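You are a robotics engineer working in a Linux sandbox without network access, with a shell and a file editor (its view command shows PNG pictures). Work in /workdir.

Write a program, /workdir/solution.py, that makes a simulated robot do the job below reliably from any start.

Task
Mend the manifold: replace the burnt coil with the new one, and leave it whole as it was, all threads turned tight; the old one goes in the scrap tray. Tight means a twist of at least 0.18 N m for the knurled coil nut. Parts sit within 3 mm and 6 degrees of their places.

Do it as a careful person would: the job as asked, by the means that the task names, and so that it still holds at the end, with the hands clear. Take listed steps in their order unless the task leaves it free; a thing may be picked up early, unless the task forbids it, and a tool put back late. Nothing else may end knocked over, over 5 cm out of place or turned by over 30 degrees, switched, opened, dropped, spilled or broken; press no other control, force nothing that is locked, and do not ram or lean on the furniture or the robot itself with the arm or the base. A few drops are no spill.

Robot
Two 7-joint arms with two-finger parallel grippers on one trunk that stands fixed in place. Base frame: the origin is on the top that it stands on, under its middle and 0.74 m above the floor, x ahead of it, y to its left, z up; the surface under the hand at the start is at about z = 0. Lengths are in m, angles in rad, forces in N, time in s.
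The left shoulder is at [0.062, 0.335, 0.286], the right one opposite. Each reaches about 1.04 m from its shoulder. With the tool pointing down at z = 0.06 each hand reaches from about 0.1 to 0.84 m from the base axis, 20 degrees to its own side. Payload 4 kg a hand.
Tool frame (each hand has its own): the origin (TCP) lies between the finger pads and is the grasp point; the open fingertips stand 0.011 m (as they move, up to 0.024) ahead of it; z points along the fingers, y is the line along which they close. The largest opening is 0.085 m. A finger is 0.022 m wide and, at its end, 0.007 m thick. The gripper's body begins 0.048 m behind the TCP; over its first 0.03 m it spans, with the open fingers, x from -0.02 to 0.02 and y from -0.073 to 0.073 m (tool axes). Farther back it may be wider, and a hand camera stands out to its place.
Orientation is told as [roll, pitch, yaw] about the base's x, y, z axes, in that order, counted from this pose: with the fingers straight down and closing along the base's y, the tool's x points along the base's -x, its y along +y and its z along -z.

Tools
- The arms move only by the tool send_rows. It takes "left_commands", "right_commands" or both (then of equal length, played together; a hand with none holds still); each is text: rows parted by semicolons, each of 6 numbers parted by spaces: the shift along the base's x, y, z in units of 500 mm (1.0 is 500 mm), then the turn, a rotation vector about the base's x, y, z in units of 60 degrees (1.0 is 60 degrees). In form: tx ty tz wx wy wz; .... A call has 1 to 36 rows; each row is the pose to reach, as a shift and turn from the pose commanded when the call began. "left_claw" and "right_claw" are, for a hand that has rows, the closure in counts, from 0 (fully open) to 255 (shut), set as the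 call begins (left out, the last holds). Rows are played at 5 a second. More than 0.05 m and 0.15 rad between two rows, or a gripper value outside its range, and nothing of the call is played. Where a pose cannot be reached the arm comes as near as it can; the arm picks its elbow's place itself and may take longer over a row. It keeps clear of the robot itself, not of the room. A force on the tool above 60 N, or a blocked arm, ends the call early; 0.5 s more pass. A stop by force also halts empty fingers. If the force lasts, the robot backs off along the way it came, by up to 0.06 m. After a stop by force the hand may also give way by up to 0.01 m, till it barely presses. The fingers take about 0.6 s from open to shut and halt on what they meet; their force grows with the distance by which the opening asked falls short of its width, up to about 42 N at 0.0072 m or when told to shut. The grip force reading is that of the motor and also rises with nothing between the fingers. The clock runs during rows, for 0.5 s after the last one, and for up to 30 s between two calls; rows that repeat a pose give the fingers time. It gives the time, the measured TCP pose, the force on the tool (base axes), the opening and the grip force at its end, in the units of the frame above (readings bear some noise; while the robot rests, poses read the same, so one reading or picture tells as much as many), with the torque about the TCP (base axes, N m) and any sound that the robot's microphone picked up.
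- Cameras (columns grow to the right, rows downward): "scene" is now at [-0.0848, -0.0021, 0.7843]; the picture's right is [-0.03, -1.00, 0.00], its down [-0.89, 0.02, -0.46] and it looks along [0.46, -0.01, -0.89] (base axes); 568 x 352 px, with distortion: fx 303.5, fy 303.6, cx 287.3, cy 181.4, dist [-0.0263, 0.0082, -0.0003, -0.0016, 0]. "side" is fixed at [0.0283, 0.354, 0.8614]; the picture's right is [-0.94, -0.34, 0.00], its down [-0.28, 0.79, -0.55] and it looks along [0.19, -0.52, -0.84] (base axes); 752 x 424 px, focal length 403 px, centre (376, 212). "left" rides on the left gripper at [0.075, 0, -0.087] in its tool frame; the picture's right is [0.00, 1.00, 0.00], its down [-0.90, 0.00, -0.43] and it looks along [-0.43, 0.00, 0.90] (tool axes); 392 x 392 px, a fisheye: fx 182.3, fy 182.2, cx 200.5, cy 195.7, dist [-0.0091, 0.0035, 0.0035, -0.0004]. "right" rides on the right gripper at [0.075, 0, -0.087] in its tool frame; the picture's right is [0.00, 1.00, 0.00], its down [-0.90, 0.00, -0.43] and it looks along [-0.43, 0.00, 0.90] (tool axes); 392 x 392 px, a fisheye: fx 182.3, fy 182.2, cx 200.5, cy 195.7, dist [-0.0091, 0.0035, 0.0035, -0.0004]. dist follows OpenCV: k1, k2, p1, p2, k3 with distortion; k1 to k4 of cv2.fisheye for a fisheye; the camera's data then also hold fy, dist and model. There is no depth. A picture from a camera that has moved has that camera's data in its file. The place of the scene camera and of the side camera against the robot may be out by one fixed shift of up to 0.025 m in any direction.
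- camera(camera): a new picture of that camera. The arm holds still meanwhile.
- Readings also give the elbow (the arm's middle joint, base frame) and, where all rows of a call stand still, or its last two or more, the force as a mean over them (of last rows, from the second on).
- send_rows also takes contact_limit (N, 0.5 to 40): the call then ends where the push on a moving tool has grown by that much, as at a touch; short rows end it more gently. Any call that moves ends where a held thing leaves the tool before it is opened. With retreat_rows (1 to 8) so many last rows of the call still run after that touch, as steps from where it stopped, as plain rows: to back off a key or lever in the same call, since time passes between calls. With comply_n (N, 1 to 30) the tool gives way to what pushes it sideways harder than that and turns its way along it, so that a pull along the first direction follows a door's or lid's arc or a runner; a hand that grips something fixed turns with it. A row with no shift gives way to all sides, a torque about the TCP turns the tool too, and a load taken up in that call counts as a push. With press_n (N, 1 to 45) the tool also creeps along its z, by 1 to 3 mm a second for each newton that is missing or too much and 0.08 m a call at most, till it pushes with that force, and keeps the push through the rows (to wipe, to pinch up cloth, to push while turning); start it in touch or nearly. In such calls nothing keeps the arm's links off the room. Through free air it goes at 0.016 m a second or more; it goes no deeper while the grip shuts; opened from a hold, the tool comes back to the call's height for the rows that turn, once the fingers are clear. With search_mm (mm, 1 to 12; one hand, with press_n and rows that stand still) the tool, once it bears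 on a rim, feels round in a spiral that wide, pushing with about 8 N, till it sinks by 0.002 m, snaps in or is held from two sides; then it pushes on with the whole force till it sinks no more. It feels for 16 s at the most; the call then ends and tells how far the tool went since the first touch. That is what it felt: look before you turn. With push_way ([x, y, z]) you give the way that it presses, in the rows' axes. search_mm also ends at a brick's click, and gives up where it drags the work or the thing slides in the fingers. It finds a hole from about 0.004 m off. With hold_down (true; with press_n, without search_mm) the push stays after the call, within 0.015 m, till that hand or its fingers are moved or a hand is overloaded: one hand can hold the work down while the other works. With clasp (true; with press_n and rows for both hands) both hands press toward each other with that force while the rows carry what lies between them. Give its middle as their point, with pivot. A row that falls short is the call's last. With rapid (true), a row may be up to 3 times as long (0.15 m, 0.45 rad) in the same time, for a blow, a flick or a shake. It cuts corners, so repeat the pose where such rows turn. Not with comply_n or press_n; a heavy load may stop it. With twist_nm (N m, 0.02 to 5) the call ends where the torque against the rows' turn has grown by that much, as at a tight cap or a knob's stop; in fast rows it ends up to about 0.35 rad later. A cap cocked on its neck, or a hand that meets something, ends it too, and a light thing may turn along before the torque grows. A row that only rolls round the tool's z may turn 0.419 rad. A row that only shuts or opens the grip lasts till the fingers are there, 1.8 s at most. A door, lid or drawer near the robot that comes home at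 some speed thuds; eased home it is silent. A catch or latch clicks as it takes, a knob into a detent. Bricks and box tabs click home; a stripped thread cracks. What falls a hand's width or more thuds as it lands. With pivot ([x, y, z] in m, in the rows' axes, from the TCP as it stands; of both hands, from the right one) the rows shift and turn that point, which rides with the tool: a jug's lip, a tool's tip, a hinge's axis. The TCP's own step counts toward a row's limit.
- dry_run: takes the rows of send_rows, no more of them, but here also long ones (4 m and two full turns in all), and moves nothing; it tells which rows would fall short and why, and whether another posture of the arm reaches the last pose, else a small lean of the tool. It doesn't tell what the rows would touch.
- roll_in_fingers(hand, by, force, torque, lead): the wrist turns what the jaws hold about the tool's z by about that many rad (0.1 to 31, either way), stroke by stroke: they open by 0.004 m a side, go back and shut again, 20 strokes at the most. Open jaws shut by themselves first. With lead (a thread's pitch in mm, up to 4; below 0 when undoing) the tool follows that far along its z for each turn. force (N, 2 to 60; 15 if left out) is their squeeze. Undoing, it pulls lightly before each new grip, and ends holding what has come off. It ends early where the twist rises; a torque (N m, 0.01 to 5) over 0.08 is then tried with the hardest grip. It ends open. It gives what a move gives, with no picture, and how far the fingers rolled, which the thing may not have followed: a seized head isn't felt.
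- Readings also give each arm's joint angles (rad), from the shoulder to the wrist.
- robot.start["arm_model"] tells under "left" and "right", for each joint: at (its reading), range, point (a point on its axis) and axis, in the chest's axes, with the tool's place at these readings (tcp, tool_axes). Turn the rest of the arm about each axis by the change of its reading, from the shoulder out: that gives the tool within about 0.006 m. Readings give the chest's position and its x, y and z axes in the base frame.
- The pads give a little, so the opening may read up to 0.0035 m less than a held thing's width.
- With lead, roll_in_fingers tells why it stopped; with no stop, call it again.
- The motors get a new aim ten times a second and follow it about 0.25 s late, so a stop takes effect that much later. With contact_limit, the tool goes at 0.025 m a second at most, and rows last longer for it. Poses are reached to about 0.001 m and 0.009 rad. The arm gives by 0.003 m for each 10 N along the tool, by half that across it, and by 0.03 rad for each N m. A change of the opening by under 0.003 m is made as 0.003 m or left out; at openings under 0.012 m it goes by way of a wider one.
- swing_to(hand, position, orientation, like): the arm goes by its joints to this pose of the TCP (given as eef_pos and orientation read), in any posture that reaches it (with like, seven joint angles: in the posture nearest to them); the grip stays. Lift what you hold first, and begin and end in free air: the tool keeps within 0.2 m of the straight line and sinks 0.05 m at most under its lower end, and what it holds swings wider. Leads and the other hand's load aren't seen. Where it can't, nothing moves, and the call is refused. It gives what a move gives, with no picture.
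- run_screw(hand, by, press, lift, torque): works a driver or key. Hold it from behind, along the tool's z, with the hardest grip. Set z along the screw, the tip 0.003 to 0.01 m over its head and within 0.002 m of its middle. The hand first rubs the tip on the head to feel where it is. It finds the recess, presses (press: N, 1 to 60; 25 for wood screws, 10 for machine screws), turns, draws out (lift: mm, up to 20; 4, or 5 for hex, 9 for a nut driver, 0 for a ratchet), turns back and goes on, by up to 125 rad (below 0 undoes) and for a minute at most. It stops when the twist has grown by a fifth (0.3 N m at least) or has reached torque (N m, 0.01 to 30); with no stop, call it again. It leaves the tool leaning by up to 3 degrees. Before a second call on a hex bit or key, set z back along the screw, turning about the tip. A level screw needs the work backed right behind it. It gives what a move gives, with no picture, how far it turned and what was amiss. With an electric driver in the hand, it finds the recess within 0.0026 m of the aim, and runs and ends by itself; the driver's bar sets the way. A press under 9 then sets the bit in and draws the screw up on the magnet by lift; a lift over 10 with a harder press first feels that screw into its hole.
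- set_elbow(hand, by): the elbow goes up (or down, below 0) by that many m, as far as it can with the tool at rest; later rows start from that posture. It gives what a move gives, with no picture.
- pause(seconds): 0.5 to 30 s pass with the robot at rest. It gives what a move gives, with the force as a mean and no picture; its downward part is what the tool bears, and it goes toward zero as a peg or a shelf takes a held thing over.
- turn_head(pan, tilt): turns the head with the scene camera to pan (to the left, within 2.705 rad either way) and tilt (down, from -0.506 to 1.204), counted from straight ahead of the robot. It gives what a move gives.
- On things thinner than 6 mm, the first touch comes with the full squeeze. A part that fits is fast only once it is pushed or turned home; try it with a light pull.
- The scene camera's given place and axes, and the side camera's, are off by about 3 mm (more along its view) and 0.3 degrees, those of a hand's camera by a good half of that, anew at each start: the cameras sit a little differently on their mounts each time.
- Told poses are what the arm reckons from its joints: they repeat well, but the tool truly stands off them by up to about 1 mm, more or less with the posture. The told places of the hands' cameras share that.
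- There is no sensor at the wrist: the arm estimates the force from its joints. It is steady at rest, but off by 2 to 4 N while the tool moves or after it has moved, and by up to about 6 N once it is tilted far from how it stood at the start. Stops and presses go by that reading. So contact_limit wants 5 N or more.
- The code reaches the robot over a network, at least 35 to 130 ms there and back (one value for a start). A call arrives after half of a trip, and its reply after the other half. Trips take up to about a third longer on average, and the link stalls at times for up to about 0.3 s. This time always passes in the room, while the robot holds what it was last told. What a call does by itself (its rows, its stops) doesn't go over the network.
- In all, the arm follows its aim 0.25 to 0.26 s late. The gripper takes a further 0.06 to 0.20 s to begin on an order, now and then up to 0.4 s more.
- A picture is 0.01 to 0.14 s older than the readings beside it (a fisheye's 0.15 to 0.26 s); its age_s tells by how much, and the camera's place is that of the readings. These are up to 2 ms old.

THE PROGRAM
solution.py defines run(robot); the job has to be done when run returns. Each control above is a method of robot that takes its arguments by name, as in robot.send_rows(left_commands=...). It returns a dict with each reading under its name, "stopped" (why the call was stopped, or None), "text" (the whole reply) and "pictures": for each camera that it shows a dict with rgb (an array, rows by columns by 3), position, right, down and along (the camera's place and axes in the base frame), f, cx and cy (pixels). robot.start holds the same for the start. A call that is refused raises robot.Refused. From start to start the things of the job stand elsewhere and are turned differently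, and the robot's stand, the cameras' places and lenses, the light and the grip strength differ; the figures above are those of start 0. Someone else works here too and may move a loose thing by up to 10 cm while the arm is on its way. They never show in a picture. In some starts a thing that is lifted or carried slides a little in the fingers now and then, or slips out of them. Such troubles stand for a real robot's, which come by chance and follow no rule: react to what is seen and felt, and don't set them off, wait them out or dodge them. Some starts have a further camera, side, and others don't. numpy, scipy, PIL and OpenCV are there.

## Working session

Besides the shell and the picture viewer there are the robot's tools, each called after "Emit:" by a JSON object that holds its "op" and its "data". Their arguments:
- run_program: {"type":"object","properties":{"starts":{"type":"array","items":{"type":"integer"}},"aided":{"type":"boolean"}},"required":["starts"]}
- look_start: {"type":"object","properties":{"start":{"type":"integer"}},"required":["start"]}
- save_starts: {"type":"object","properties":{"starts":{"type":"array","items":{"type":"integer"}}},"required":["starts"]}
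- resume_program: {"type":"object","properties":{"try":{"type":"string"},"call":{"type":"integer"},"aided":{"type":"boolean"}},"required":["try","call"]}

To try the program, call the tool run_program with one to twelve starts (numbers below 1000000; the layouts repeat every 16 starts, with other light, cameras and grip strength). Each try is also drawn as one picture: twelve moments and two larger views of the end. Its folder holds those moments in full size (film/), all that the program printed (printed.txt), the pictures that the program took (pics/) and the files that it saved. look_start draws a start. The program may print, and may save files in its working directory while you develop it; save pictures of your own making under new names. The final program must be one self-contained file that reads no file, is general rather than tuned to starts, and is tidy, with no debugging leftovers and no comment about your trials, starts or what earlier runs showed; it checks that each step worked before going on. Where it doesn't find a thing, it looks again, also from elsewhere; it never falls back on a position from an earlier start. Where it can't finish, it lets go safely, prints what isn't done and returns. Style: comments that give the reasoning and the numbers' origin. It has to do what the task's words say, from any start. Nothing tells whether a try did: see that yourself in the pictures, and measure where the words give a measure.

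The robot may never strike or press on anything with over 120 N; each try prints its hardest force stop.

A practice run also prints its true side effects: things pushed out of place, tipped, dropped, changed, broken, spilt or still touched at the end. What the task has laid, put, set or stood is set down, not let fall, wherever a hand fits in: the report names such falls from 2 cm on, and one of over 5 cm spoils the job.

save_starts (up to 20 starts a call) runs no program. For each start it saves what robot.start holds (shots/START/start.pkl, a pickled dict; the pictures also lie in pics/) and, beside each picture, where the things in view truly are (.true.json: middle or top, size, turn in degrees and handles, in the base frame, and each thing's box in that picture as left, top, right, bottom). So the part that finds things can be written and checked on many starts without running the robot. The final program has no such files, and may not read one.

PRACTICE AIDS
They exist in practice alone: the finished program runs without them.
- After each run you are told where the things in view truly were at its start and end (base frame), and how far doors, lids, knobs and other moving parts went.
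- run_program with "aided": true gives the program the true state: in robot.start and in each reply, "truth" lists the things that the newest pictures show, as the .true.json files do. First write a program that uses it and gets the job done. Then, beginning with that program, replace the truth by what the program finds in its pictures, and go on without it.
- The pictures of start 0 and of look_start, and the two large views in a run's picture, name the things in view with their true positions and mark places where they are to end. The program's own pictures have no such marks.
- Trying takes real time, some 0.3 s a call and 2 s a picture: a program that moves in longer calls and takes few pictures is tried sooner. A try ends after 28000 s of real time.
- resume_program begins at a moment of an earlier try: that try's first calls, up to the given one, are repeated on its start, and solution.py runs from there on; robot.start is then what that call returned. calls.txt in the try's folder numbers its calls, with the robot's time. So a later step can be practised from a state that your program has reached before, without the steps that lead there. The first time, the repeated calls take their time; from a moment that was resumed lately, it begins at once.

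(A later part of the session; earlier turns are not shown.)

```bash
cd /workdir; cat src/c_vision.py; cat dev/wrap.py dev/drop.py dev/vv.py dev/o.sh dev/m.sh dev/t2.py
```

```text
# ---------------------------------------------------------------- seeing

# The table in 4 mm cells, as far as the arms work on it.
CELL = 0.004
GRID = np.stack(np.meshgrid(np.arange(-0.12, 0.64, CELL), np.arange(-0.85, 0.85, CELL), [0.0],
                            indexing="ij"), -1)[:, :, 0]

# Colours as log ratios to the table around them, which takes out light and colour cast:
# mean and spread of brightness, red over green and blue over green.
PAINTS = {
    "table": ((0, 0, -0.005), (0.15, 0.025, 0.035)),
    "black": ((-1.5, 0.08, 0.03), (0.65, 0.1, 0.15)),
    "burnt": ((-1.7, 0.36, -0.1), (0.5, 0.16, 0.16)),
    "steel": ((-0.25, 0.11, -0.13), (0.45, 0.06, 0.1)),
    "white": ((-0.15, 0.09, -0.015), (0.4, 0.033, 0.037)),
    "bore": ((-0.9, 0.11, -0.03), (0.55, 0.1, 0.16)),
    "green": ((-0.9, -0.55, -0.31), (0.43, 0.22, 0.14)),
    "blue": ((-0.95, -0.17, 0.53), (0.43, 0.2, 0.23)),
    "brass": ((-0.55, 0.27, -0.65), (0.48, 0.09, 0.23)),
    "pin": ((-0.7, 0.16, -0.19), (0.6, 0.13, 0.22)),
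    "grey": ((-0.07, 0.075, 0.055), (0.25, 0.025, 0.035)),
    "wall": ((-0.9, 0.08, 0.06), (0.65, 0.1, 0.16)),
    "red": ((-0.9, 1.0, 0.05), (0.6, 0.37, 0.09)),
}
SLOTS = 8  # edge directions told apart


def unshaded(tone):
    """Shade is warmer than direct light, so colour goes with brightness: take that out."""
    return tone - np.float32([0, -0.06, 0.13]) * tone[..., :1].clip(-1, 0.5)


def blur(image, sigma):
    return cv2.GaussianBlur(image, (0, 0), sigma)


def sample(image, pixels):
    pixels = pixels.astype(np.float32)
    return cv2.remap(image, pixels[..., 0], pixels[..., 1], cv2.INTER_LINEAR)


class View:
    """A picture with its camera, and the things known to stand in the way."""

    def __init__(self, picture, screens=(), trim=np.zeros(6)):
        self.picture, self.screens = picture, list(screens)
        self.aim(trim)
        rgb = picture["rgb"].astype(np.float32)
        smooth = blur(rgb, 0.6)
        gain = np.sqrt(150 / (blur(rgb, 3).mean(-1, keepdims=True) + 10))  # edges are fainter in the dark
        self.slopes = [cv2.Sobel(smooth, -1, *order, ksize=1) / 2 * gain for order in ((1, 0), (0, 1))]
        self.tone = self.relative_tone(rgb)
        self.evidence = self.weigh()

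    def aim(self, trim):
        """Place the camera; `trim` is its shift and turn on its mount, in its own axes."""
        axes = np.column_stack([self.picture[key] for key in ("right", "down", "along")])
        # Calibrated against touch, the pictures are taken from 1.3 mm higher and pitched by 0.007 rad.
        self.eye = self.picture["position"] + axes @ trim[:3] + Z * 1.3 * MM
        self.axes = axes @ rot(trim[3:] + X * 0.007)

    def project(self, points):
        """Pixels by the fisheye model. Its centre counts from a pixel's corner, arrays from the middle."""
        camera = self.picture
        x, y, z = np.moveaxis((points - self.eye) @ self.axes, -1, 0)
        off = np.hypot(x, y) + 1e-12
        angle = np.arctan2(off, z)
        scale = angle * np.polyval([*camera["dist"][3::-1], 1], angle ** 2) / off
        return np.stack([camera["cx"] + camera["f"] * x * scale,
                         camera["cy"] + camera["fy"] * y * scale], -1) - 0.5

    def sees(self, points, screens=(), among=True):
        radius = len(self.picture["rgb"]) / 2  # of the round picture, whose rim is dark
        clear = (norm(self.project(points) - radius, axis=-1) < radius - 10) & among
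        for shape, at in [*self.screens, *screens]:
            clear[clear] = shape.cast(at, self.eye, points[clear])[0] > 1
        return clear

    def relative_tone(self, rgb):
        """Colours against the table's, which is the commonest bright one in front of the robot."""
        r, g, b = np.moveaxis(np.log(rgb + 10), -1, 0)
        tone = np.dstack([(r + g + b) / 3, r - g, b - g])
        smooth = blur(tone, 1.5)
        near = GRID[(abs(GRID[..., 0] - 0.15) < 0.17) & (norm((GRID - self.eye)[..., :2], axis=-1) < 0.5)]
        seen = sample(smooth, self.project(near)[:, None])[:, 0]
        seen = seen[seen[:, 0] > np.log(70)]
        steps = np.linspace(-0.5, 0.5, 101)
        counts = blur(np.histogram2d(seen[:, 1], seen[:, 2], [steps, steps])[0], 1.5)
        hue = steps[list(np.unravel_index(counts.argmax(), counts.shape))] + 0.005
        table = ((norm(smooth[..., 1:] - hue, axis=-1) < 0.05) & (smooth[..., 0] > np.log(60))).astype(float)
        weight = blur(table, 15)
        light = blur(table * tone[..., 0], 15) + 0.02 * np.median(seen[:, 0] if len(seen) else 5)
        return (tone - np.dstack([light / (weight + 0.02), *(np.full_like(light, h) for h in hue)])).astype(np.float32)

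    def weigh(self):
        """Per pixel: how much it speaks for an edge of each direction, and for each paint."""
        layers = []
        size = norm(np.stack(self.slopes), axis=(0, -1))
        for angle in np.arange(SLOTS) * np.pi / SLOTS:
            across = norm(self.slopes[0] * np.cos(angle) + self.slopes[1] * np.sin(angle), axis=-1)
            strength = np.maximum(2 * across ** 2 - size ** 2, 0)  # nil beyond 45 degrees off
            layers.append(1.5 * strength / (strength + 15 ** 2) - 0.4)
        # Any colour may turn up on a thing (glare, blur) or in the background.
        stray = 0.3
        tone = unshaded(self.tone)
        density = [np.exp(-0.5 * (((tone - mean) / spread) ** 2).sum(-1)) / (15.7 * spread.prod())
                   for mean, spread in np.float32(list(PAINTS.values()))]
        background = 0.5 * density[0] + 0.5 * np.mean(density, 0) + stray
        layers += [np.clip(np.log((d + stray) / background) / 2, -1, 1) for d in density]
        return np.stack(layers, -1, dtype=np.float16)

    def edges(self, shape, at, screens=()):
        """The shape's visible edge points: places, pixels, normals and lengths in the picture."""
        sight = placed(inv(at), self.eye) - shape.points
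        keep = np.prod([(sight * face).sum(1) for face in shape.faces], 0) <= 0
        points, steps = placed(at, shape.points[keep]), shape.steps[keep] @ at[:3, :3].T
        keep = (shape.cast(at, self.eye, points)[0] > 0.998) & self.sees(points, screens)
        points, steps = points[keep], steps[keep]
        pixels = self.project(points)
        along = (self.project(points + steps / 10) - pixels) * 10
        lengths = norm(along, axis=1) + 1e-9
        return points, pixels, along[:, ::-1] * [-1, 1] / lengths[:, None], lengths

    def marks(self, shape, at, screens=()):
        """What the shape would show at this pose: pixels, their evidence layers and weights."""
        _, pixels, normals, lengths = self.edges(shape, at, screens)
        slots = np.rint(np.arctan2(normals[:, 1], normals[:, 0]) / np.pi * SLOTS).astype(int) % SLOTS
        # Paint is sampled by a square net of rays over the shape.
        corners = placed(at, shape.corners)
        ahead = corners.mean(0) - self.eye
        right = np.cross(self.axes[:, 1], ahead)
        frame = np.array([v / norm(v) for v in (right, np.cross(ahead, right), ahead)])
        flat = (corners - self.eye) @ frame.T
        flat = flat[:, :2] / flat[:, 2:]
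        mesh = np.sqrt(np.prod(np.ptp(flat, axis=0)) / 300)
        u, v = np.meshgrid(*(np.arange(f.min() + mesh / 2, f.max(), mesh) for f in flat.T))
        rays = np.column_stack([u.ravel(), v.ravel(), np.ones(u.size)]) @ frame
        way, solid = shape.cast(at, self.eye, self.eye + rays)
        hit = np.isfinite(way)
        points = self.eye + rays[hit] * way[hit, None]
        keep = self.sees(points, screens)
        paints = np.array([SLOTS + list(PAINTS).index(p) for p in shape.paints])[solid[hit][keep]]
        area = (mesh * self.picture["f"]) ** 2
        return (np.vstack([pixels, self.project(points[keep])]), np.r_[slots, paints],
                np.r_[lengths, np.full(len(paints), area / 4)])


def score(shape, at, views, screens=()):
    """The evidence for a pose, in all and per unit of what should show (-1 to 1)."""
    total, weight = 0.0, 1e-6
    for view in views:
        pixels, layers, weights = view.marks(shape, at, screens)
        u, v = np.rint(pixels).astype(int).T
        total += weights @ view.evidence[v, u, layers]
        weight += weights.sum()
    return total, total / weight


def search(shape, poses, shifts, views, screens=(), keep=6):
    """Try every pose at every shift; return the best ones that differ from each other."""
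    middle = poses[0][:3, 3]
    totals = np.zeros((len(poses), len(shifts)))
    for view in views:
        # Over so short a way a shift just slides the picture.
        spread = blur(np.float32(view.evidence), 0.8)
        height, width, depth = spread.shape
        slide = np.rint(view.project(middle + shifts) - view.project(middle)).astype(int)
        slides, which = np.unique(slide @ [depth, depth * width], return_inverse=True)
        for total, at in zip(totals, poses):
            pixels, layers, weights = view.marks(shape, at, screens)
            cells = np.rint(pixels).astype(int) @ [depth, depth * width] + layers
            total += (weights @ spread.take(cells[:, None] + slides, mode="clip"))[which]
    found = []
    for k in np.argsort(-totals.max(1)):
        at = shifted(poses[k], shifts[totals[k].argmax()])
        if all(apart(at, other)[1] > 0.6 for other in found):
            found.append(at)
        if len(found) == keep:
            break
    return found


def patches(views, paint, size, height, where):
    """The places at that height that show most of a paint, `size` apart, best first."""
    points = GRID + Z * height
    layer = SLOTS + list(PAINTS).index(paint)
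    total = sum(sample(np.float32(view.evidence[..., layer]), view.project(points)).clip(0)
                * view.sees(points, among=where) for view in views)
    total = blur(total, size / 6 / CELL)
    peaks = (total == ndimage.maximum_filter(total, int(size / CELL))) & (total > 0.02)
    return points[peaks][np.argsort(-total[peaks])]


def disc(radius):
    return cv2.getStructuringElement(cv2.MORPH_ELLIPSE, (2 * int(radius / CELL) + 1,) * 2)


def bare_table(view):
    """The cells seen to be bare: wide, smooth stretches of the table's colour."""
    tone = blur(sample(view.tone, view.project(GRID)), 1.0)
    hue = norm(unshaded(tone)[..., 1:], axis=-1)  # the table is within 0.04 or so, white paper 0.06 or more off
    rough = norm(np.gradient(tone, axis=(0, 1)), axis=(0, -1))
    smooth = view.sees(GRID, among=(rough < 0.03) & (hue < 0.1) & (tone[..., 0] > -0.8))
    stretches, count = ndimage.label(cv2.morphologyEx(np.uint8(smooth), cv2.MORPH_OPEN, disc(0.012)))
    area = ndimage.sum(hue < 0.04, stretches, np.arange(count + 1)) * CELL ** 2
    return (area > 0.1 ** 2)[stretches] & (stretches > 0)


def nearest_edges(view, pixels, normals, reach):
    """Offset along each normal to the likeliest edge in the picture, and that edge's strength."""
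    offsets = np.linspace(-2.5, 2.5, 21) * reach
    line = pixels[:, None] + offsets[:, None] * normals[:, None]
    slope = norm(sum(sample(s, line) * n[:, None, None] for s, n in zip(view.slopes, normals.T)), axis=-1)
    before, here, after = slope[:, :-2], slope[:, 1:-1], slope[:, 2:]
    merit = here * (here >= before) * (here > after) * np.exp(-(offsets[1:-1] / reach) ** 2 / 4.5)
    best = np.arange(len(line)), merit.argmax(1)
    bend = np.minimum(before - 2 * here + after, -1e-6)
    peak = offsets[1:-1] + np.clip((before - after) / bend / 2, -1, 1) * reach / 4
    return peak[best], np.where(merit[best] > 0, here[best], 0)


def fit(shape, at, views, freedom, screens=(), trim=None, reaches=(3, 2.5, 2, 1.5, 1.2, 1, 1, 1)):
    """Pull the shape's edges onto those in the pictures (robust Gauss-Newton).

    `freedom` is the expected error of the pose: shift along and turn about the base's axes.
    Given `trim`, the mounting of the views' camera is solved for too, in place.
    """
    # A hand camera sits within about 1.5 mm and 0.2 degrees of where it is told to be.
    mounting = np.repeat([1.5 * MM, 0.003], 3) * (trim is not None)
    stiffness = 1 / np.maximum(np.r_[freedom, mounting], 1e-7) ** 2
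    change = np.r_[np.zeros(6), np.zeros(6) if trim is None else trim]
    for reach in reaches:
        normal, pull = np.diag(stiffness), -stiffness * change
        for view in views:
            points, pixels, normals, lengths = view.edges(shape, at, screens)
            if not len(points):
                continue
            offsets, strengths = nearest_edges(view, pixels, normals, reach)
            rate = np.column_stack([((view.project(points + 1e-6 * axis) - pixels) * normals).sum(1) / 1e-6
                                    for axis in (X, Y, Z)])
            jacobian = np.hstack([rate, np.cross(points - at[:3, 3], rate), -rate @ view.axes,
                                  -np.cross(points - view.eye, rate) @ view.axes])
            weights = lengths / 2 * strengths ** 2 / (strengths ** 2 + 15 ** 2) / (1 + (offsets / reach) ** 2) ** 2
            normal += jacobian.T @ (weights[:, None] * jacobian)
            pull += jacobian.T @ (weights * offsets)
        step = np.linalg.solve(normal, pull)
        change += step
        at = turned(shifted(at, step[:3]), step[3:6])
        if trim is not None:
            trim[:] = change[6:]
            for view in views:
                view.aim(trim)
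    return at



# ================= development wrapper =================
import resource as _rs
cv2.setNumThreads(1)
import pickle as _pk, time as _tm, traceback as _tb
_LOG=[]; _OUT=[]; _SHOTS=[]; _N=[0,0]; _LAST={}; _print=print
def note(*a): _OUT.append('#%d t%.0f '%(_N[0],_LAST.get('clock',0))+' '.join(str(x) for x in a))
def print(*a): note('PRINT',*a); _N.append(0); len(_N)<14 and _print('#%d'%_N[0],*[str(x)[:110] for x in a])
_CAP=1500
class _Enough(BaseException): pass
class _Spy:
    def __init__(s,r): s.r=r; s.start=r.start; s.Refused=r.Refused; _LAST.update(r.start)
    def __getattr__(s,name):
        def f(**kw):
            try: d=getattr(s.r,name)(**kw)
            except s.r.Refused as e: note('REFUSED',name,e); raise
            if name=='dry_run':
                _N[1]+=1
                if 'every row' not in d['text']: note('   dry',d['text'][:150].replace('\n','|'))
                return d
            _N[0]+=1; _LAST.update(d)
            if d.get('clock',0)>_CAP: raise _Enough()
            _LOG.append(dict(n=_N[0],call=name,kw={k:v for k,v in kw.items() if 'commands' not in k},**{k:v for k,v in d.items() if k!='pictures'}))
            ex=' | '.join(l[:90] for l in d['text'].split('\n') if not l.startswith(('clock','left','right','chest','head pan','taken')))
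            if name=='camera':
                c=kw['camera']; _SHOTS.append(dict(tag=len(_SHOTS),cam=c,pic=d['pictures'][c],n=_N[0],truth=d.get('truth'),trim=[a.trim.copy() for a in _JOB[0].arms if a.side==c][0],read={k:v for k,v in _LAST.items() if k not in('pictures','truth','arm_model')}))
            elif name!='pause':
                h=kw.get('hand') or ('left' if 'left_commands' in kw else 'right'); g=lambda k:d[h+'_'+k]
                note('  ',name[:5],h[0],len(kw.get(h+'_commands','').split(';')),{k:v for k,v in kw.items() if k not in(h+'_commands','hand','position','orientation','like')} or '',g('eef_pos'),np.round(g('orientation'),2).tolist(),'F',g('contact_force'),'Tz',g('torque')[2],'w',g('grip_width'),'q3 %.1f'%g('joint angles')[2],ex)
            return d
        return f
def _fmt(a):
    if isinstance(a,np.ndarray) and a.shape==(4,4): return '<%s yaw %.1f tilt %.1f>'%((a[:3,3]*1e3).round(1),np.degrees(np.arctan2(a[1,0],a[0,0])),np.degrees(tilt(a)))
    if isinstance(a,Grip): return 'grip'+_fmt(a.at)+'%.0f+%.0f'%(a.width*1e3,a.gap*1e3)
    if isinstance(a,(Thing,)): return a.name
    if isinstance(a,Arm): return a.side
    if isinstance(a,list): return '[%d]'%len(a)
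    if isinstance(a,np.ndarray): return str(a.round(3)) if a.size<8 else '[%d]'%len(a)
    return str(a)[:20]
def _trace(cls,name,after=None,before=True):
    f=getattr(cls,name)
    def g(self,*a,**k):
        if before: note(name,*map(_fmt,a))
        t=_tm.process_time(); r=f(self,*a,**k)
        if after: note(name,'->',after(self,r,*a),'cpu %.1f'%(_tm.process_time()-t))
        return r
    setattr(cls,name,g)
for _n in ('locate','pick','put','shift','recover','mount','look_round','unscrew','tighten','try_other_nut'): _trace(Job,_n)
def _truth(thing,at):
    nm={'manifold':'manifold base','nut':'knurled coil nut','elbow':'drain elbow'}.get(thing.name,thing.name)
    T=[t for t in (_SHOTS[-1]['truth'] or []) if t['name']==nm]
    if not T: return ''
    off={'manifold':(0,0,52),'scrap tray':(0,0,15),'nut':(0,0,0),'elbow':(0,7,0)}.get(thing.name,(0,-2,0)); c=placed(at,np.array(off)*MM); t=min(T,key=lambda t:norm(c-t['centre']))
    return 'ERR %s true yaw %d tilt %d'%(((c-t['centre'])*1e3).round(1),t['yaw'],t['tilt'])
def _rec(s,r,guess,views,screens):
    _LOG.append(dict(n=_N[0],call='recognise',name=s.name,guess=guess,result=r,shot=len(_SHOTS),count=len(views)))
    return '%s shots<%d '%(s.name,len(_SHOTS))+('None' if r is None else _fmt(r)+' s %.0f %.2f '%score(s.shape,r,views,screens)+_truth(s,r))
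for _c in (Thing,Part): _trace(_c,'recognise',_rec,False)
_trace(Thing,'sightings',lambda s,r,views,screens,w:s.name+' '+' '.join(_fmt(a)+'%.0f %.2f'%score(s.shape,a,views,screens) for a in r[:3]),False)
_JOB=[]
def _init(self,robot,f=Job.__init__): f(self,robot); _JOB.append(self)
Job.__init__=_init
def _conf(self,thing,view,within,f=Job.confirm):
    sc=self.room.screens(thing); at=thing.match(thing.at,[view],sc)[0]; note('confirm',thing.name,((at-thing.at)[:3,3]*1e3).round(1),'s %.0f %.2f'%score(thing.shape,at,[view],sc)); return f(self,thing,view,within)
Job.confirm=_conf
_trace(Job,'survey',lambda s,r:'worker %s trim %s %s'%(s.worker.side,(s.worker.trim[:3]*1e3).round(1),np.degrees(s.worker.trim[3:]).round(2)))
_job_run=run
def run(robot):
    try: _job_run(_Spy(robot))
    except _Enough: _print('CAPPED')
    except Exception: _OUT.append(_tb.format_exc()); _print('CRASH',_tb.format_exc()[-400:])
    finally:
        note('END dry runs',_N[1],'pictures',len(_SHOTS),'cpu %.0f'%_tm.process_time(),'MB',_rs.getrusage(0).ru_maxrss//1024)
        open('out.txt','w').write('\n'.join(_OUT)+'\n'); _pk.dump(_SHOTS,open('shots.pkl','wb')); _pk.dump(_LOG,open('log.pkl','wb'))

# forced drops, to practise the recovery
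_CAP=2300
def _lift(self,arm,f=Job.lift,state={}):
    f(self,arm)
    if not state:
        state['rng']=rng=np.random.default_rng(int(_SHOTS[0]['pic']['rgb'].sum()))
        state['todo']={n:int(k) for n,k in list(zip(('new coil','nut','elbow'),(1,rng.integers(1,3),rng.integers(1,3)))) if n!=rng.choice(['nut','elbow','x'])}
        note('DROPS',state['todo'])
    rng=state['rng']; name=arm.hold.part.name
    if name in state['todo']:
        state['todo'][name]-=1
        if state['todo'][name]==0:
            for _ in range(30):
                p=arm.aim[:3,3]*[1,1,0]+np.r_[rng.uniform(-0.07,0.07,2),0]+Z*rng.uniform(0.07,0.11)
                goal=tool(p,yaw_and_lean(arm.aim)[0],heading(rng.uniform(0,6.3))*rng.uniform(0.3,0.8))
                if p[0]<0.1 or not arm.likely(goal): continue
                goal=shifted(goal,Z*max(0,0.015-clearance(self.room.heights(0.012,arm.hold.part),goal,arm.outline())))
                path=self.route(arm,goal)
                if path and goal[2,3]<0.16: break
            else: return
            arm.play(path); note('DROP',name,_fmt(goal)); arm.grip(0.06); arm.grip(0); arm.grip(0)
            raise Setback('forced drop')
Job.lift=_lift
import sys,pickle,glob,time,os
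sys.path.insert(0,'/workdir')
for f in sorted(glob.glob('/workdir/'+os.environ.get('SRC','src')+'/*.py')): exec(compile(open(f).read(),f,'exec'))
from cam import crop,gam
import tools
from tools import grid
def save(im,name='a'): tools.save(f'v/{name}.png',im)
def shots(r): return pickle.load(open(('' if r.startswith('runs') else 'runs/')+r+'/shots.pkl','rb'))
def log(r): return pickle.load(open(('' if r.startswith('runs') else 'runs/')+r+'/log.pkl','rb'))
def toolpose(x):
    h=x['cam']; r=x['read']; return pose(r[h+'_eef_pos'],Rotation.from_euler('xyz',r[h+'_orientation']).as_matrix()@TOOL_DOWN)
def mkview(x,trim=None):
    if trim is None: trim=x.get('trim',np.zeros(6))
    sc=[(Shape(hand_solids(x['read'][x['cam']+'_grip_width']),0.05),toolpose(x))] if x['cam'] in('left','right') else []
    return View(x['pic'],sc,trim)
def tr(x,name,near=None):
    c=[t for t in x['truth'] if t['name']==name]
    if near is not None: c.sort(key=lambda t:norm(np.array(t['centre'])-near))
    return c[0] if c else None
OFF={'manifold base':(0,0,-0.052),'scrap tray':(0,0,-0.015),'new coil':(0,0.002,0),'burnt coil':(0,0.002,0),'drain elbow':(0,-0.007,0),'knurled coil nut':(0,0,0)}
class _R:
    start={f'{h}_{k}':[0,0,0] for h in('left','right') for k in('eef_pos','orientation')}
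J=Job(_R)
TH={'manifold base':J.manifold,'scrap tray':J.tray,'new coil':J.coil,'burnt coil':J.burnt,'drain elbow':J.elbow,'knurled coil nut':J.nut}
SH={k:v.shape for k,v in TH.items()}; BY={v.name:v for v in TH.values()}
def tpose(t): return pose(t['centre'],rot(Z*np.radians(t['yaw'])))@pose(OFF[t['name']])
def draw(view,items,centre,half,size=300,label=None,g=0.75):
    a=centre-view.eye; dist=norm(a); a=a/dist; r=np.cross(view.axes[:,1],a); r/=norm(r); d=np.cross(a,r)
    gg=np.linspace(-half,half,size); W=centre+gg[None,:,None]*r+gg[:,None,None]*d; uv=view.project(W).astype(np.float32)
    im=gam(cv2.remap(view.picture['rgb'],uv[...,0],uv[...,1],cv2.INTER_CUBIC),g).copy()
    for k,(sh,at) in enumerate(items):
        q=view.edges(sh,at)[0]-view.eye; s=dist/(q@a)
        for u in (np.c_[q@r*s,q@d*s]/half+1)/2*(size-1): cv2.circle(im,(int(round(u[0])),int(round(u[1]))),1 if size>300 else 0,[(255,0,255),(0,255,255),(255,255,0)][k%3],-1)
    if label: cv2.putText(im,label,(2,12),0,0.4,(255,255,255),2); cv2.putText(im,label,(2,12),0,0.4,(0,0,0),1)
    return im
def parts_score(shape,at,view,screens=()):
    px,layers,w=view.marks(shape,at,screens); u,v=np.rint(px).astype(int).T; e=view.evidence[v,u,layers]; out={}
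    m=layers<SLOTS; out['edge']=(round(float(w[m].sum())),round(float(w[m]@e[m]/max(w[m].sum(),1e-9)),2))
    for k,p in enumerate(PAINTS):
        m=layers==SLOTS+k
        if m.any(): out[p]=(round(float(w[m].sum())),round(float(w[m]@e[m]/w[m].sum()),2),np.median(view.tone[v[m],u[m]],0).astype(float).round(2).tolist())
    return out
#!/bin/sh
# usage: o.sh run from to  -> traced lines without moves and dry runs
awk -v a=${2:-0} -v b=${3:-99999} '{n=substr($1,2)+0; if(substr($1,1,1)!="#"||(n>=a&&n<=b))print}' runs/$1/out.txt | grep -v '^#[0-9]* t[0-9]*    \(send\|swing\|set_e\|dry\)' | grep -v 'look_round\|locate manifold$' | sed 's/  */ /g; s/ tilt 0.0>/>/g' | cut -c1-${4:-170}
#!/bin/sh
# usage: m.sh run from to  -> all lines but dry runs
awk -v a=${2:-0} -v b=${3:-99999} '{n=substr($1,2)+0; if(substr($1,1,1)!="#"||(n>=a&&n<=b))print}' runs/$1/out.txt | grep -v '^#[0-9]* t[0-9]*    dry' | sed 's/  */ /g; s/ tilt 0.0>/>/g; s/, /,/g' | cut -c1-${4:-200}
exec(open('dev/vv.py').read())
import sys
for run in sys.argv[2:]:
    S=shots(run); prev=None
    for x in S:
        T=tr(x,sys.argv[1])
        if T and (T['centre'],T['yaw'])!=prev: prev=(T['centre'],T['yaw']); print(run,x['tag'],x['n'],prev,T['tilt'])
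```

View /workdir/start0/pics/000_side.png

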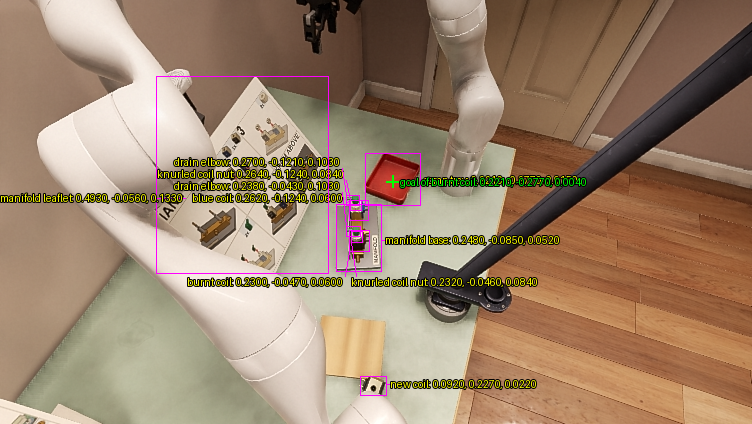

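```bash
cd /workdir; ls runs | tail -12; sh dev/o.sh 026_start3 0 9999 2>/dev/null | head -5; ls runs/026* | head -30
```

```text
025_start12
025_start2
025_start3
025_start7
026_start1
026_start11
026_start12
026_start14
026_start3
026_start6
026_start7
026_start9
#0 t0 survey
#11 t32 sightings -> manifold <[170.9 42.2 2.2] yaw -73.8>1448 0.51 <[171.5 42.4 1.6] yaw 105.2>981 0.33 cpu 3.9
#11 t32 sightings -> scrap tray <[ 197. -172.2 2.1] yaw 59.1>1651 0.78 cpu 0.5
#11 t32 sightings -> new coil <[156.8 300.5 19.2] yaw 94.2>225 0.48 <[ 54.3 -18.4 16.6] yaw -166.2 tilt 90.0>76 0.21 <[ 373.4 -116.7 17.2] yaw -38.9 tilt 90.0>73 0.15 cpu
#11 t32 locate manifold 4 [0. 0. 0. 0. 0. 0.]
runs/026_start1:
calls.txt
film
film.png
log.pkl
out.txt
pics
printed.txt
shots.pkl
solution.py

runs/026_start11:
calls.txt
film
film.png
log.pkl
out.txt
pics
printed.txt
shots.pkl
solution.py

runs/026_start12:
calls.txt
film
film.png
log.pkl
out.txt
pics
printed.txt
```

```bash
cd /workdir; sh dev/o.sh 026_start3 0 9999 130 | grep -n "PRINT\|DROP\|tighten\|mount\|unscrew" | head -50
```

```text
14:#39 t108 DROPS {'new coil': 1, 'nut': 2, 'elbow': 1}
15:#40 t110 DROP elbow <[100.4 67.7 111.2] yaw 13.4 tilt 154.3>
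16:#43 t115 PRINT Setback: forced drop
18:#43 t115 PRINT The elbow has slipped out of the fingers.
28:#68 t158 unscrew right
52:#172 t393 mount new coil
56:#180 t425 DROP new coil <[166. 260. 97.2] yaw 4.8 tilt 160.4>
57:#183 t430 PRINT Setback: forced drop
59:#183 t430 PRINT The new coil has slipped out of the fingers.
64:#203 t469 mount new coil
71:#222 t514 mount new coil
78:#241 t553 mount new coil
87:#268 t604 mount nut
90:#276 t616 DROP nut <[257.2 124.5 93.4] yaw 53.6 tilt 143.2>
91:#279 t620 PRINT Setback: forced drop
93:#279 t620 PRINT The nut has slipped out of the fingers.
98:#299 t662 mount nut
102:#311 t696 tighten right <[158.8 82.5 112. ] yaw -164.0 tilt 180.0>
103:#378 t891 PRINT Setback: the nut doesn't come tight
111:#392 t912 unscrew right
112:#424 t1014 PRINT Setback: the jaws read 0.006 m on the nut
120:#438 t1035 unscrew right
121:#469 t1132 PRINT Setback: the held thing left the tool
129:#484 t1156 unscrew right
130:#516 t1257 PRINT Setback: the jaws read 0.006 m on the nut
138:#530 t1281 unscrew right
139:#564 t1382 PRINT Setback: the jaws read 0.006 m on the nut
147:#578 t1405 unscrew right
152:#629 t1539 mount nut
156:#641 t1565 tighten right <[158.7 83. 112.1] yaw -163.9 tilt 180.0>
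157:#714 t1770 PRINT Setback: the nut doesn't come tight
165:#728 t1792 unscrew right
166:#762 t1895 PRINT Setback: the jaws read 0.006 m on the nut
174:#776 t1916 unscrew right
175:#808 t2018 PRINT Setback: the jaws read 0.006 m on the nut
183:#822 t2041 unscrew right
184:#856 t2140 PRINT Setback: the held thing left the tool
192:#870 t2161 unscrew right
193:#898 t2251 PRINT Setback: the held thing left the tool
195:#901 t2256 PRINT Not done: fitting and tightening the nut; fitting the elbow; tightening the other nut; seeing that the burnt coil
```

```bash
cd /workdir; sh dev/m.sh 026_start3 295 425 150 | cut -d' ' -f1,3- | sed "s/{'right_claw': /c/; s/q3 [-0-9.]*//"
```

```text
#297 send_ r 18 [0.2894,0.1443,0.0788] [-0.0,-0.0,2.62] F [2.1,0.2,0.1] Tz -0.02 w 0.0852  
#299 recognise -> nut shots<57 <[290.4 143.8 8.1] yaw 88.8> s 543 0.81 ERR [-0.6 -0.2 1.1] true yaw 68 tilt 180 cpu 7.8
#299 mount nut
#299 pick right nut grip<[-0. 0. 20.1] yaw -135.0 tilt 180.0>26+16
#300 send_ r 3 c130} [0.2896,0.1445,0.0792] [-0.0,-0.0,2.62] F [1.9,0.1,0.0] Tz -0.02 w 0.0425  
#301 send_ r 4 [0.2904,0.144,0.0713] [-0.0,0.0,2.33] F [1.0,1.6,2.6] Tz -0.11 w 0.0425  
#303 confirm nut [-0.3 0.7 0.2] s 283 0.80
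#304 send_ r 2 {'contact_limit': 10} [0.2903,0.1435,0.0264] [0.0,0.0,2.34] F [1.2,0.7,2.1] Tz -0.09 w 0.0425  
#305 send_ r 3 c255} [0.2902,0.1434,0.026] [0.0,0.0,2.35] F [1.6,0.7,1.8] Tz -0.16 w 0.0257  
#306 send_ r 3 {'contact_limit': 9.0} [0.2905,0.1438,0.0387] [-0.0,0.0,2.35] F [1.3,0.9,-1.3] Tz 0.12 w 0.0257  
#307 send_ r 36 [0.159,0.0826,0.1452] [0.0,-0.0,0.27] F [0.4,2.0,0.7] Tz -0.03 w 0.0257  
#308 send_ r 2 [0.1587,0.0824,0.1444] [0.0,-0.0,0.28] F [0.0,1.7,1.2] Tz 0.04 w 0.0257  
#310 confirm manifold [ 0.6 -0.3 0.2] s 2339 0.58
#311 send_ r 20 {'contact_limit': 6} [0.1587,0.0828,0.1053] [0.0,-0.0,0.28] F [-0.4,1.7,2.2] Tz -0.01 w 0.0257  
#311 tighten right <[158.8 82.5 112. ] yaw -164.0 tilt 180.0>
#312 send_ r 3 c147} [0.1586,0.0828,0.1053] [0.0,-0.0,0.28] F [-0.9,1.1,2.2] Tz 0.0 w 0.0365  
#313 send_ r 1 [0.1586,0.0825,0.1123] [0.0,-0.0,0.28] F [-0.6,1.6,-0.7] Tz -0.03 w 0.0367  
#314 send_ r 2 [0.1591,0.0825,0.1121] [-0.0,-0.0,0.96] F [-0.3,2.3,-0.6] Tz -0.17 w 0.0365  
#315 send_ r 3 c255} [0.1596,0.0835,0.1153] [0.0,-0.0,0.96] F [0.1,1.4,4.9] Tz -0.18 w 0.006  
#316 send_ r 36 {'press_n': 4,'twist_nm': 0.3} [0.1591,0.0832,0.1148] [0.0,-0.0,0.39] F [-0.9,2.0,-1.7] Tz -0.11 w 0.006  stopped in row 6
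#317 send_ r 4 [0.1592,0.0833,0.1148] [0.0,-0.0,0.14] F [-3.2,2.9,-0.8] Tz 0.08 w 0.006  
#318 send_ r 3 c147} [0.1596,0.0831,0.1148] [0.0,-0.0,0.14] F [-1.3,1.9,-0.8] Tz -0.03 w 0.036  
#319 send_ r 3 [0.1587,0.0824,0.1122] [0.0,-0.0,0.96] F [1.1,1.2,-0.2] Tz -0.03 w 0.036  
#320 send_ r 3 c255} [0.1593,0.0834,0.1149] [0.0,-0.0,0.96] F [1.1,1.4,4.5] Tz 0.01 w 0.006  
#321 send_ r 26 {'twist_nm': 0.3} [0.1593,0.0829,0.1142] [0.0,0.0,2.04] F [-0.7,-0.5,6.6] Tz 0.06 w 0.006  
#322 send_ r 4 [0.1592,0.0826,0.1141] [0.0,-0.0,1.79] F [-1.6,-0.5,6.7] Tz 0.09 w 0.006  
#323 send_ r 3 c147} [0.1593,0.0826,0.1141] [0.0,-0.0,1.79] F [-0.8,2.1,-0.3] Tz 0.07 w 0.036  
#324 send_ r 15 [0.1587,0.0827,0.1109] [0.0,-0.0,0.96] F [1.1,1.0,0.6] Tz 0.03 w 0.036  
#325 send_ r 3 c255} [0.1585,0.0827,0.1107] [0.0,-0.0,0.96] F [0.8,1.3,1.2] Tz 0.05 w 0.0259  
#326 send_ r 26 {'twist_nm': 0.3} [0.1589,0.0821,0.1102] [-0.0,0.0,2.04] F [0.2,2.1,1.2] Tz -0.17 w 0.0259  
#327 send_ r 4 [0.1585,0.0822,0.1102] [-0.0,0.0,1.79] F [-0.3,0.8,-0.8] Tz -0.15 w 0.0259  
#328 send_ r 3 c147} [0.1585,0.0822,0.1102] [-0.0,0.0,1.79] F [-0.6,0.7,-0.9] Tz -0.15 w 0.0355  
#329 send_ r 15 [0.1587,0.0823,0.1102] [0.0,0.0,0.95] F [0.3,1.7,0.2] Tz -0.23 w 0.0355  
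#330 send_ r 3 c255} [0.1588,0.0821,0.1099] [0.0,-0.0,0.95] F [0.8,2.0,1.4] Tz -0.14 w 0.0252  
#331 send_ r 26 {'twist_nm': 0.3} [0.1593,0.0824,0.1098] [-0.0,0.0,2.76] F [0.5,3.6,1.5] Tz -0.02 w 0.0252  stopped in row 23 (right hand)
#332 send_ r 4 [0.1594,0.0823,0.1098] [-0.0,0.0,2.51] F [0.1,2.2,1.1] Tz -0.07 w 0.0252  
#333 send_ r 3 c147} [0.1594,0.0823,0.1098] [-0.0,0.0,2.51] F [-0.1,2.3,1.1] Tz -0.07 w 0.0365  
#334 send_ r 13 [0.1593,0.0823,0.1089] [0.01,-0.0,0.96] F [0.4,1.8,1.3] Tz -0.06 w 0.0365  
#335 send_ r 3 c255} [0.1589,0.0824,0.1087] [-0.0,-0.0,0.96] F [0.4,2.3,1.1] Tz -0.2 w 0.0252  
#336 send_ r 26 {'twist_nm': 0.3} [0.159,0.0827,0.1088] [-0.0,-0.0,-0.05] F [0.3,0.7,0.6] Tz -0.1 w 0.0252  stopped in row 7 (right hand):
#337 send_ r 4 [0.159,0.083,0.1086] [-0.01,-0.0,-0.3] F [-0.2,0.8,0.7] Tz -0.01 w 0.0252  
#338 send_ r 3 c147} [0.159,0.083,0.1086] [-0.01,-0.0,-0.3] F [-0.1,0.1,0.0] Tz -0.02 w 0.0365  
#339 send_ r 4 [0.1587,0.0824,0.1086] [0.0,0.0,0.96] F [0.5,1.8,0.4] Tz -0.04 w 0.0365  
#340 send_ r 3 c255} [0.1585,0.0825,0.1083] [-0.0,0.0,0.96] F [0.3,1.8,0.1] Tz 0.04 w 0.0259  
#341 send_ r 26 {'twist_nm': 0.3} [0.1588,0.0829,0.1081] [-0.0,0.0,2.04] F [-0.3,0.7,4.1] Tz -0.04 w 0.0259  
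#342 send_ r 4 [0.1588,0.0827,0.1081] [-0.0,0.0,1.79] F [1.1,0.7,4.4] Tz -0.19 w 0.0259  
#343 send_ r 3 c147} [0.1588,0.0827,0.1072] [-0.0,0.0,1.79] F [0.6,0.5,1.1] Tz -0.07 w 0.0355  
#344 send_ r 15 [0.1589,0.0821,0.1077] [0.0,0.0,0.97] F [-0.2,1.4,0.9] Tz 0.05 w 0.0355  
#345 send_ r 3 c255} [0.1586,0.0822,0.1077] [0.0,0.0,0.96] F [0.2,1.1,1.6] Tz -0.01 w 0.0257  
#346 send_ r 26 {'twist_nm': 0.3} [0.1589,0.0821,0.1076] [-0.0,0.0,2.04] F [2.3,1.2,4.7] Tz -0.01 w 0.0257  
#347 send_ r 4 [0.1589,0.082,0.1075] [0.0,0.0,1.79] F [0.6,0.5,4.6] Tz -0.01 w 0.0257  
#348 send_ r 3 c147} [0.1589,0.0819,0.1074] [0.0,0.0,1.79] F [0.7,2.1,0.8] Tz -0.04 w 0.0365  
#349 send_ r 15 [0.1588,0.0829,0.1068] [0.0,0.0,0.96] F [1.6,1.1,-0.1] Tz 0.02 w 0.0365  
#350 send_ r 3 c255} [0.1588,0.0827,0.1065] [0.0,0.0,0.96] F [1.3,0.7,0.0] Tz 0.01 w 0.0257  
#351 send_ r 26 {'twist_nm': 0.3} [0.1591,0.0828,0.1059] [0.0,-0.0,2.04] F [1.1,1.4,3.9] Tz 0.02 w 0.0257  
#352 send_ r 4 [0.1595,0.0829,0.1058] [-0.0,-0.0,1.78] F [1.3,1.4,4.0] Tz -0.13 w 0.0257  
#353 send_ r 3 c147} [0.1583,0.0829,0.1055] [-0.0,-0.0,1.79] F [0.2,0.7,0.3] Tz -0.13 w 0.0365  
#354 send_ r 15 [0.1588,0.0826,0.1053] [0.0,0.0,0.96] F [1.0,2.2,-0.1] Tz -0.05 w 0.0365  
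#355 send_ r 3 c255} [0.1587,0.0824,0.1058] [-0.0,0.0,0.96] F [0.6,2.2,-1.0] Tz 0.03 w 0.0259  
#356 send_ r 26 {'twist_nm': 0.3} [0.159,0.0824,0.1055] [-0.0,0.0,2.04] F [4.2,1.7,-0.1] Tz 0.13 w 0.0259  
#357 send_ r 4 [0.1588,0.0824,0.1055] [-0.0,0.0,1.79] F [0.5,1.7,-0.9] Tz -0.01 w 0.0259  
#358 send_ r 3 c147} [0.1588,0.0824,0.1054] [-0.0,0.0,1.79] F [0.3,1.6,-0.9] Tz 0.0 w 0.0355  
#359 send_ r 15 [0.1582,0.0824,0.105] [-0.0,0.0,0.96] F [0.2,1.7,0.5] Tz 0.04 w 0.0355  
#360 send_ r 3 c255} [0.1584,0.0825,0.1054] [-0.0,0.0,0.96] F [1.3,1.4,0.2] Tz -0.09 w 0.0252  
#361 send_ r 26 {'twist_nm': 0.3} [0.1591,0.0824,0.1053] [-0.0,0.0,2.04] F [2.5,2.1,0.9] Tz 0.05 w 0.0252  
#362 send_ r 4 [0.1589,0.0824,0.1053] [-0.0,0.0,1.79] F [0.8,3.0,1.2] Tz 0.06 w 0.0252  
#363 send_ r 3 c147} [0.1589,0.0823,0.1052] [-0.0,0.0,1.79] F [0.3,2.9,1.1] Tz 0.06 w 0.0365  
#364 send_ r 15 [0.1584,0.0826,0.105] [0.0,-0.0,0.96] F [0.6,2.2,-1.0] Tz -0.05 w 0.0365  
#365 send_ r 3 c255} [0.1584,0.0825,0.1048] [0.0,-0.0,0.96] F [1.2,2.0,-0.8] Tz -0.03 w 0.0259  
#366 send_ r 26 {'twist_nm': 0.3} [0.159,0.0824,0.1047] [-0.0,-0.0,2.04] F [0.5,2.0,0.5] Tz -0.13 w 0.0259  
#367 send_ r 4 [0.1587,0.0823,0.1047] [0.0,-0.0,1.79] F [-0.8,2.5,0.4] Tz -0.05 w 0.0259  
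#368 send_ r 3 c147} [0.1587,0.0823,0.1046] [0.0,-0.0,1.79] F [-1.1,2.7,0.6] Tz -0.05 w 0.036  
#369 send_ r 15 [0.1588,0.0827,0.1054] [0.0,-0.0,0.97] F [0.8,1.9,1.3] Tz -0.09 w 0.036  
#370 send_ r 3 c255} [0.1588,0.0827,0.1052] [0.0,0.0,0.96] F [0.6,2.1,1.6] Tz -0.01 w 0.0252  
#371 send_ r 26 {'twist_nm': 0.3} [0.1588,0.0825,0.1051] [-0.0,-0.0,2.04] F [1.1,1.5,0.9] Tz -0.18 w 0.0252  
#372 send_ r 4 [0.1588,0.0824,0.105] [-0.0,-0.0,1.79] F [0.8,1.8,0.1] Tz 0.0 w 0.0252  
#373 send_ r 3 c147} [0.1588,0.0824,0.105] [-0.0,-0.0,1.79] F [0.5,1.6,0.3] Tz -0.01 w 0.0365  
#374 send_ r 15 [0.1581,0.0829,0.1055] [-0.0,-0.0,0.96] F [2.1,1.8,-1.8] Tz -0.12 w 0.0365  
#375 send_ r 3 c255} [0.1583,0.0828,0.1054] [-0.0,-0.0,0.96] F [2.7,1.8,-1.4] Tz -0.12 w 0.0257  
#376 send_ r 26 {'twist_nm': 0.3} [0.1588,0.0825,0.1049] [-0.0,-0.0,2.04] F [0.6,0.5,1.0] Tz 0.13 w 0.0257  
#377 send_ r 4 [0.1586,0.0824,0.1049] [0.0,-0.0,1.79] F [0.3,1.5,0.0] Tz -0.05 w 0.0257  
#378 send_ r 3 c147} [0.1586,0.0824,0.1049] [0.0,-0.0,1.79] F [0.2,1.5,0.1] Tz -0.04 w 0.0355  
#378 PRINT Setback: the nut doesn't come tight
#378 recover
#379 send_ r 3 c101} [0.1586,0.0824,0.1048] [0.0,-0.0,1.79] F [-0.1,1.5,-0.1] Tz -0.05 w 0.0516  
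#380 send_ r 4 [0.1587,0.082,0.1504] [0.0,-0.0,1.79] F [0.6,1.3,-0.3] Tz -0.03 w 0.0516  
#380 locate nut
#380 locate manifold
#380 look_round right [0.159 0.083 0.095] 2
#381 send_ r 3 c0} [0.1587,0.082,0.1502] [0.0,-0.0,1.79] F [0.7,1.0,-0.3] Tz -0.03 w 0.0852  
#382 send_ r 4 [0.1584,0.0829,0.1703] [-0.0,-0.0,2.1] F [0.0,1.2,-1.1] Tz 0.05 w 0.0852  
#385 send_ r 18 [0.1586,0.0827,0.17] [0.0,-0.0,-2.09] F [-0.7,2.8,1.1] Tz -0.11 w 0.0852  
#387 recognise -> manifold shots<61 <[170.1 41.8 0. ] yaw -73.9> s 4715 0.70 ERR [-0.9 -1.2 -0. ] true yaw -74 tilt 0 cpu 0.8
#387 recognise -> nut shots<61 <[158. 82.6 84.1] yaw -74.5> s 414 0.76 ERR [-1. -0.4 0.1] true yaw 19 tilt 180 cpu 0.2
#387 shift nut right
#387 pick right nut grip<[ 0. 0. 20.1] yaw 135.0 tilt 180.0>26+16
#388 send_ r 3 c130} [0.1586,0.0827,0.1702] [0.0,0.0,-2.09] F [-0.7,3.0,1.1] Tz -0.11 w 0.0415  
#389 send_ r 2 [0.1581,0.0814,0.1491] [0.0,0.0,-2.09] F [-0.1,1.9,1.9] Tz 0.01 w 0.0415  
#391 confirm nut [-0.6 0.6 0.5] s 242 0.77
#392 send_ r 2 {'contact_limit': 10} [0.158,0.0823,0.1037] [0.0,0.0,-2.09] F [-0.7,2.5,3.2] Tz 0.07 w 0.0415  
#392 unscrew right
#393 send_ r 3 c147} [0.1581,0.0823,0.1039] [0.0,0.0,-2.09] F [-0.6,2.4,3.0] Tz 0.08 w 0.0365  
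#394 send_ r 7 [0.1582,0.0825,0.1041] [-0.0,0.0,1.74] F [0.3,0.9,1.2] Tz -0.05 w 0.0365  
#395 send_ r 3 c255} [0.1583,0.0826,0.1041] [-0.0,0.0,1.74] F [0.2,1.1,1.1] Tz -0.05 w 0.0257  
#396 send_ r 20 [0.1584,0.0823,0.1046] [-0.0,0.0,0.96] F [1.4,3.9,1.6] Tz 0.09 w 0.0257  
#397 send_ r 3 c147} [0.1585,0.0822,0.1049] [-0.0,0.0,0.96] F [0.8,3.3,1.6] Tz 0.04 w 0.0365  
#398 send_ r 15 [0.158,0.0817,0.1052] [-0.0,-0.0,1.74] F [0.7,1.4,0.2] Tz -0.04 w 0.0365  
#399 send_ r 3 c255} [0.1585,0.0817,0.105] [-0.0,-0.0,1.74] F [2.0,1.4,0.2] Tz 0.05 w 0.0257  
#400 send_ r 20 [0.1582,0.0819,0.106] [0.0,0.0,0.96] F [0.3,0.2,-0.2] Tz -0.02 w 0.0257  
#401 send_ r 3 c147} [0.1585,0.0824,0.106] [0.0,0.0,0.96] F [-0.3,0.3,-0.2] Tz -0.01 w 0.0355  
#402 send_ r 15 [0.158,0.0825,0.1059] [-0.0,0.0,1.74] F [0.3,2.3,0.9] Tz 0.11 w 0.0355  
#403 send_ r 3 c255} [0.1585,0.0823,0.1061] [-0.0,-0.0,1.74] F [-0.2,2.5,1.1] Tz 0.09 w 0.0257  
#404 send_ r 20 [0.1582,0.082,0.1068] [0.0,-0.0,0.96] F [0.3,1.3,1.3] Tz 0.02 w 0.0257  
#405 send_ r 3 c147} [0.1582,0.0819,0.1078] [0.0,-0.0,0.96] F [0.0,1.6,0.9] Tz -0.1 w 0.0365  
#406 send_ r 15 [0.1585,0.0826,0.1079] [-0.0,-0.0,1.74] F [0.5,1.9,0.5] Tz 0.06 w 0.0365  
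#407 send_ r 3 c255} [0.1586,0.0818,0.1075] [-0.0,-0.0,1.74] F [1.5,2.3,0.5] Tz -0.03 w 0.0257  
#408 send_ r 20 [0.1582,0.0818,0.1086] [0.0,-0.0,0.97] F [0.8,2.4,-0.7] Tz -0.09 w 0.0257  
#409 send_ r 3 c147} [0.1582,0.0819,0.1086] [0.0,-0.0,0.96] F [0.5,2.4,-0.8] Tz -0.08 w 0.0365  
#410 send_ r 15 [0.1584,0.0818,0.1086] [-0.0,-0.0,1.74] F [0.1,0.5,0.0] Tz -0.04 w 0.0365  
#411 send_ r 3 c255} [0.1586,0.0819,0.1084] [-0.0,-0.0,1.74] F [1.0,0.5,0.7] Tz 0.0 w 0.0257  
#412 send_ r 20 [0.1582,0.0821,0.1092] [0.0,0.0,0.96] F [2.3,1.1,1.0] Tz 0.09 w 0.0257  
#413 send_ r 3 c147} [0.1582,0.0822,0.1091] [0.0,0.0,0.96] F [1.7,1.0,1.0] Tz 0.08 w 0.0365  
#414 send_ r 15 [0.1579,0.0826,0.1098] [-0.0,0.0,1.74] F [0.2,1.7,0.3] Tz 0.18 w 0.0365  
#415 send_ r 3 c255} [0.1582,0.0827,0.1096] [-0.0,0.0,1.74] F [2.1,2.1,0.5] Tz -0.04 w 0.0257  
#416 send_ r 20 [0.1587,0.082,0.1106] [-0.0,-0.0,0.96] F [-0.2,1.6,0.3] Tz -0.15 w 0.0257  
#417 send_ r 3 c147} [0.1587,0.0821,0.1106] [-0.0,-0.0,0.96] F [-0.1,1.5,0.3] Tz -0.15 w 0.0365  
#418 send_ r 15 [0.158,0.0826,0.1106] [0.0,-0.0,1.74] F [0.2,0.4,0.5] Tz -0.13 w 0.0365  
#419 send_ r 3 c255} [0.1584,0.0825,0.1105] [-0.0,-0.0,1.74] F [1.4,0.4,0.7] Tz -0.09 w 0.0259  
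#420 send_ r 20 [0.1584,0.0822,0.112] [-0.0,0.0,0.96] F [2.3,2.4,1.2] Tz 0.1 w 0.0259  
#421 send_ r 3 c147} [0.1583,0.0822,0.1118] [-0.0,0.0,0.96] F [1.6,1.8,0.9] Tz 0.1 w 0.0355  
#422 send_ r 15 [0.1583,0.0821,0.1121] [-0.0,0.0,1.74] F [0.8,0.6,0.8] Tz 0.0 w 0.0355  
#423 send_ r 3 c255} [0.1589,0.0827,0.115] [-0.0,-0.0,1.74] F [0.5,1.6,6.3] Tz 0.0 w 0.006  
#424 send_ r 16 [0.1584,0.083,0.1145] [0.0,0.0,-0.31] F [0.4,2.5,6.2] Tz -0.15 w 0.006  
#424 PRINT Setback: the jaws read 0.006 m on the nut
#424 recover
#425 send_ r 3 c189} [0.1584,0.083,0.1144] [0.0,0.0,-0.31] F [0.2,1.9,1.3] Tz -0.05 w 0.0221  
```

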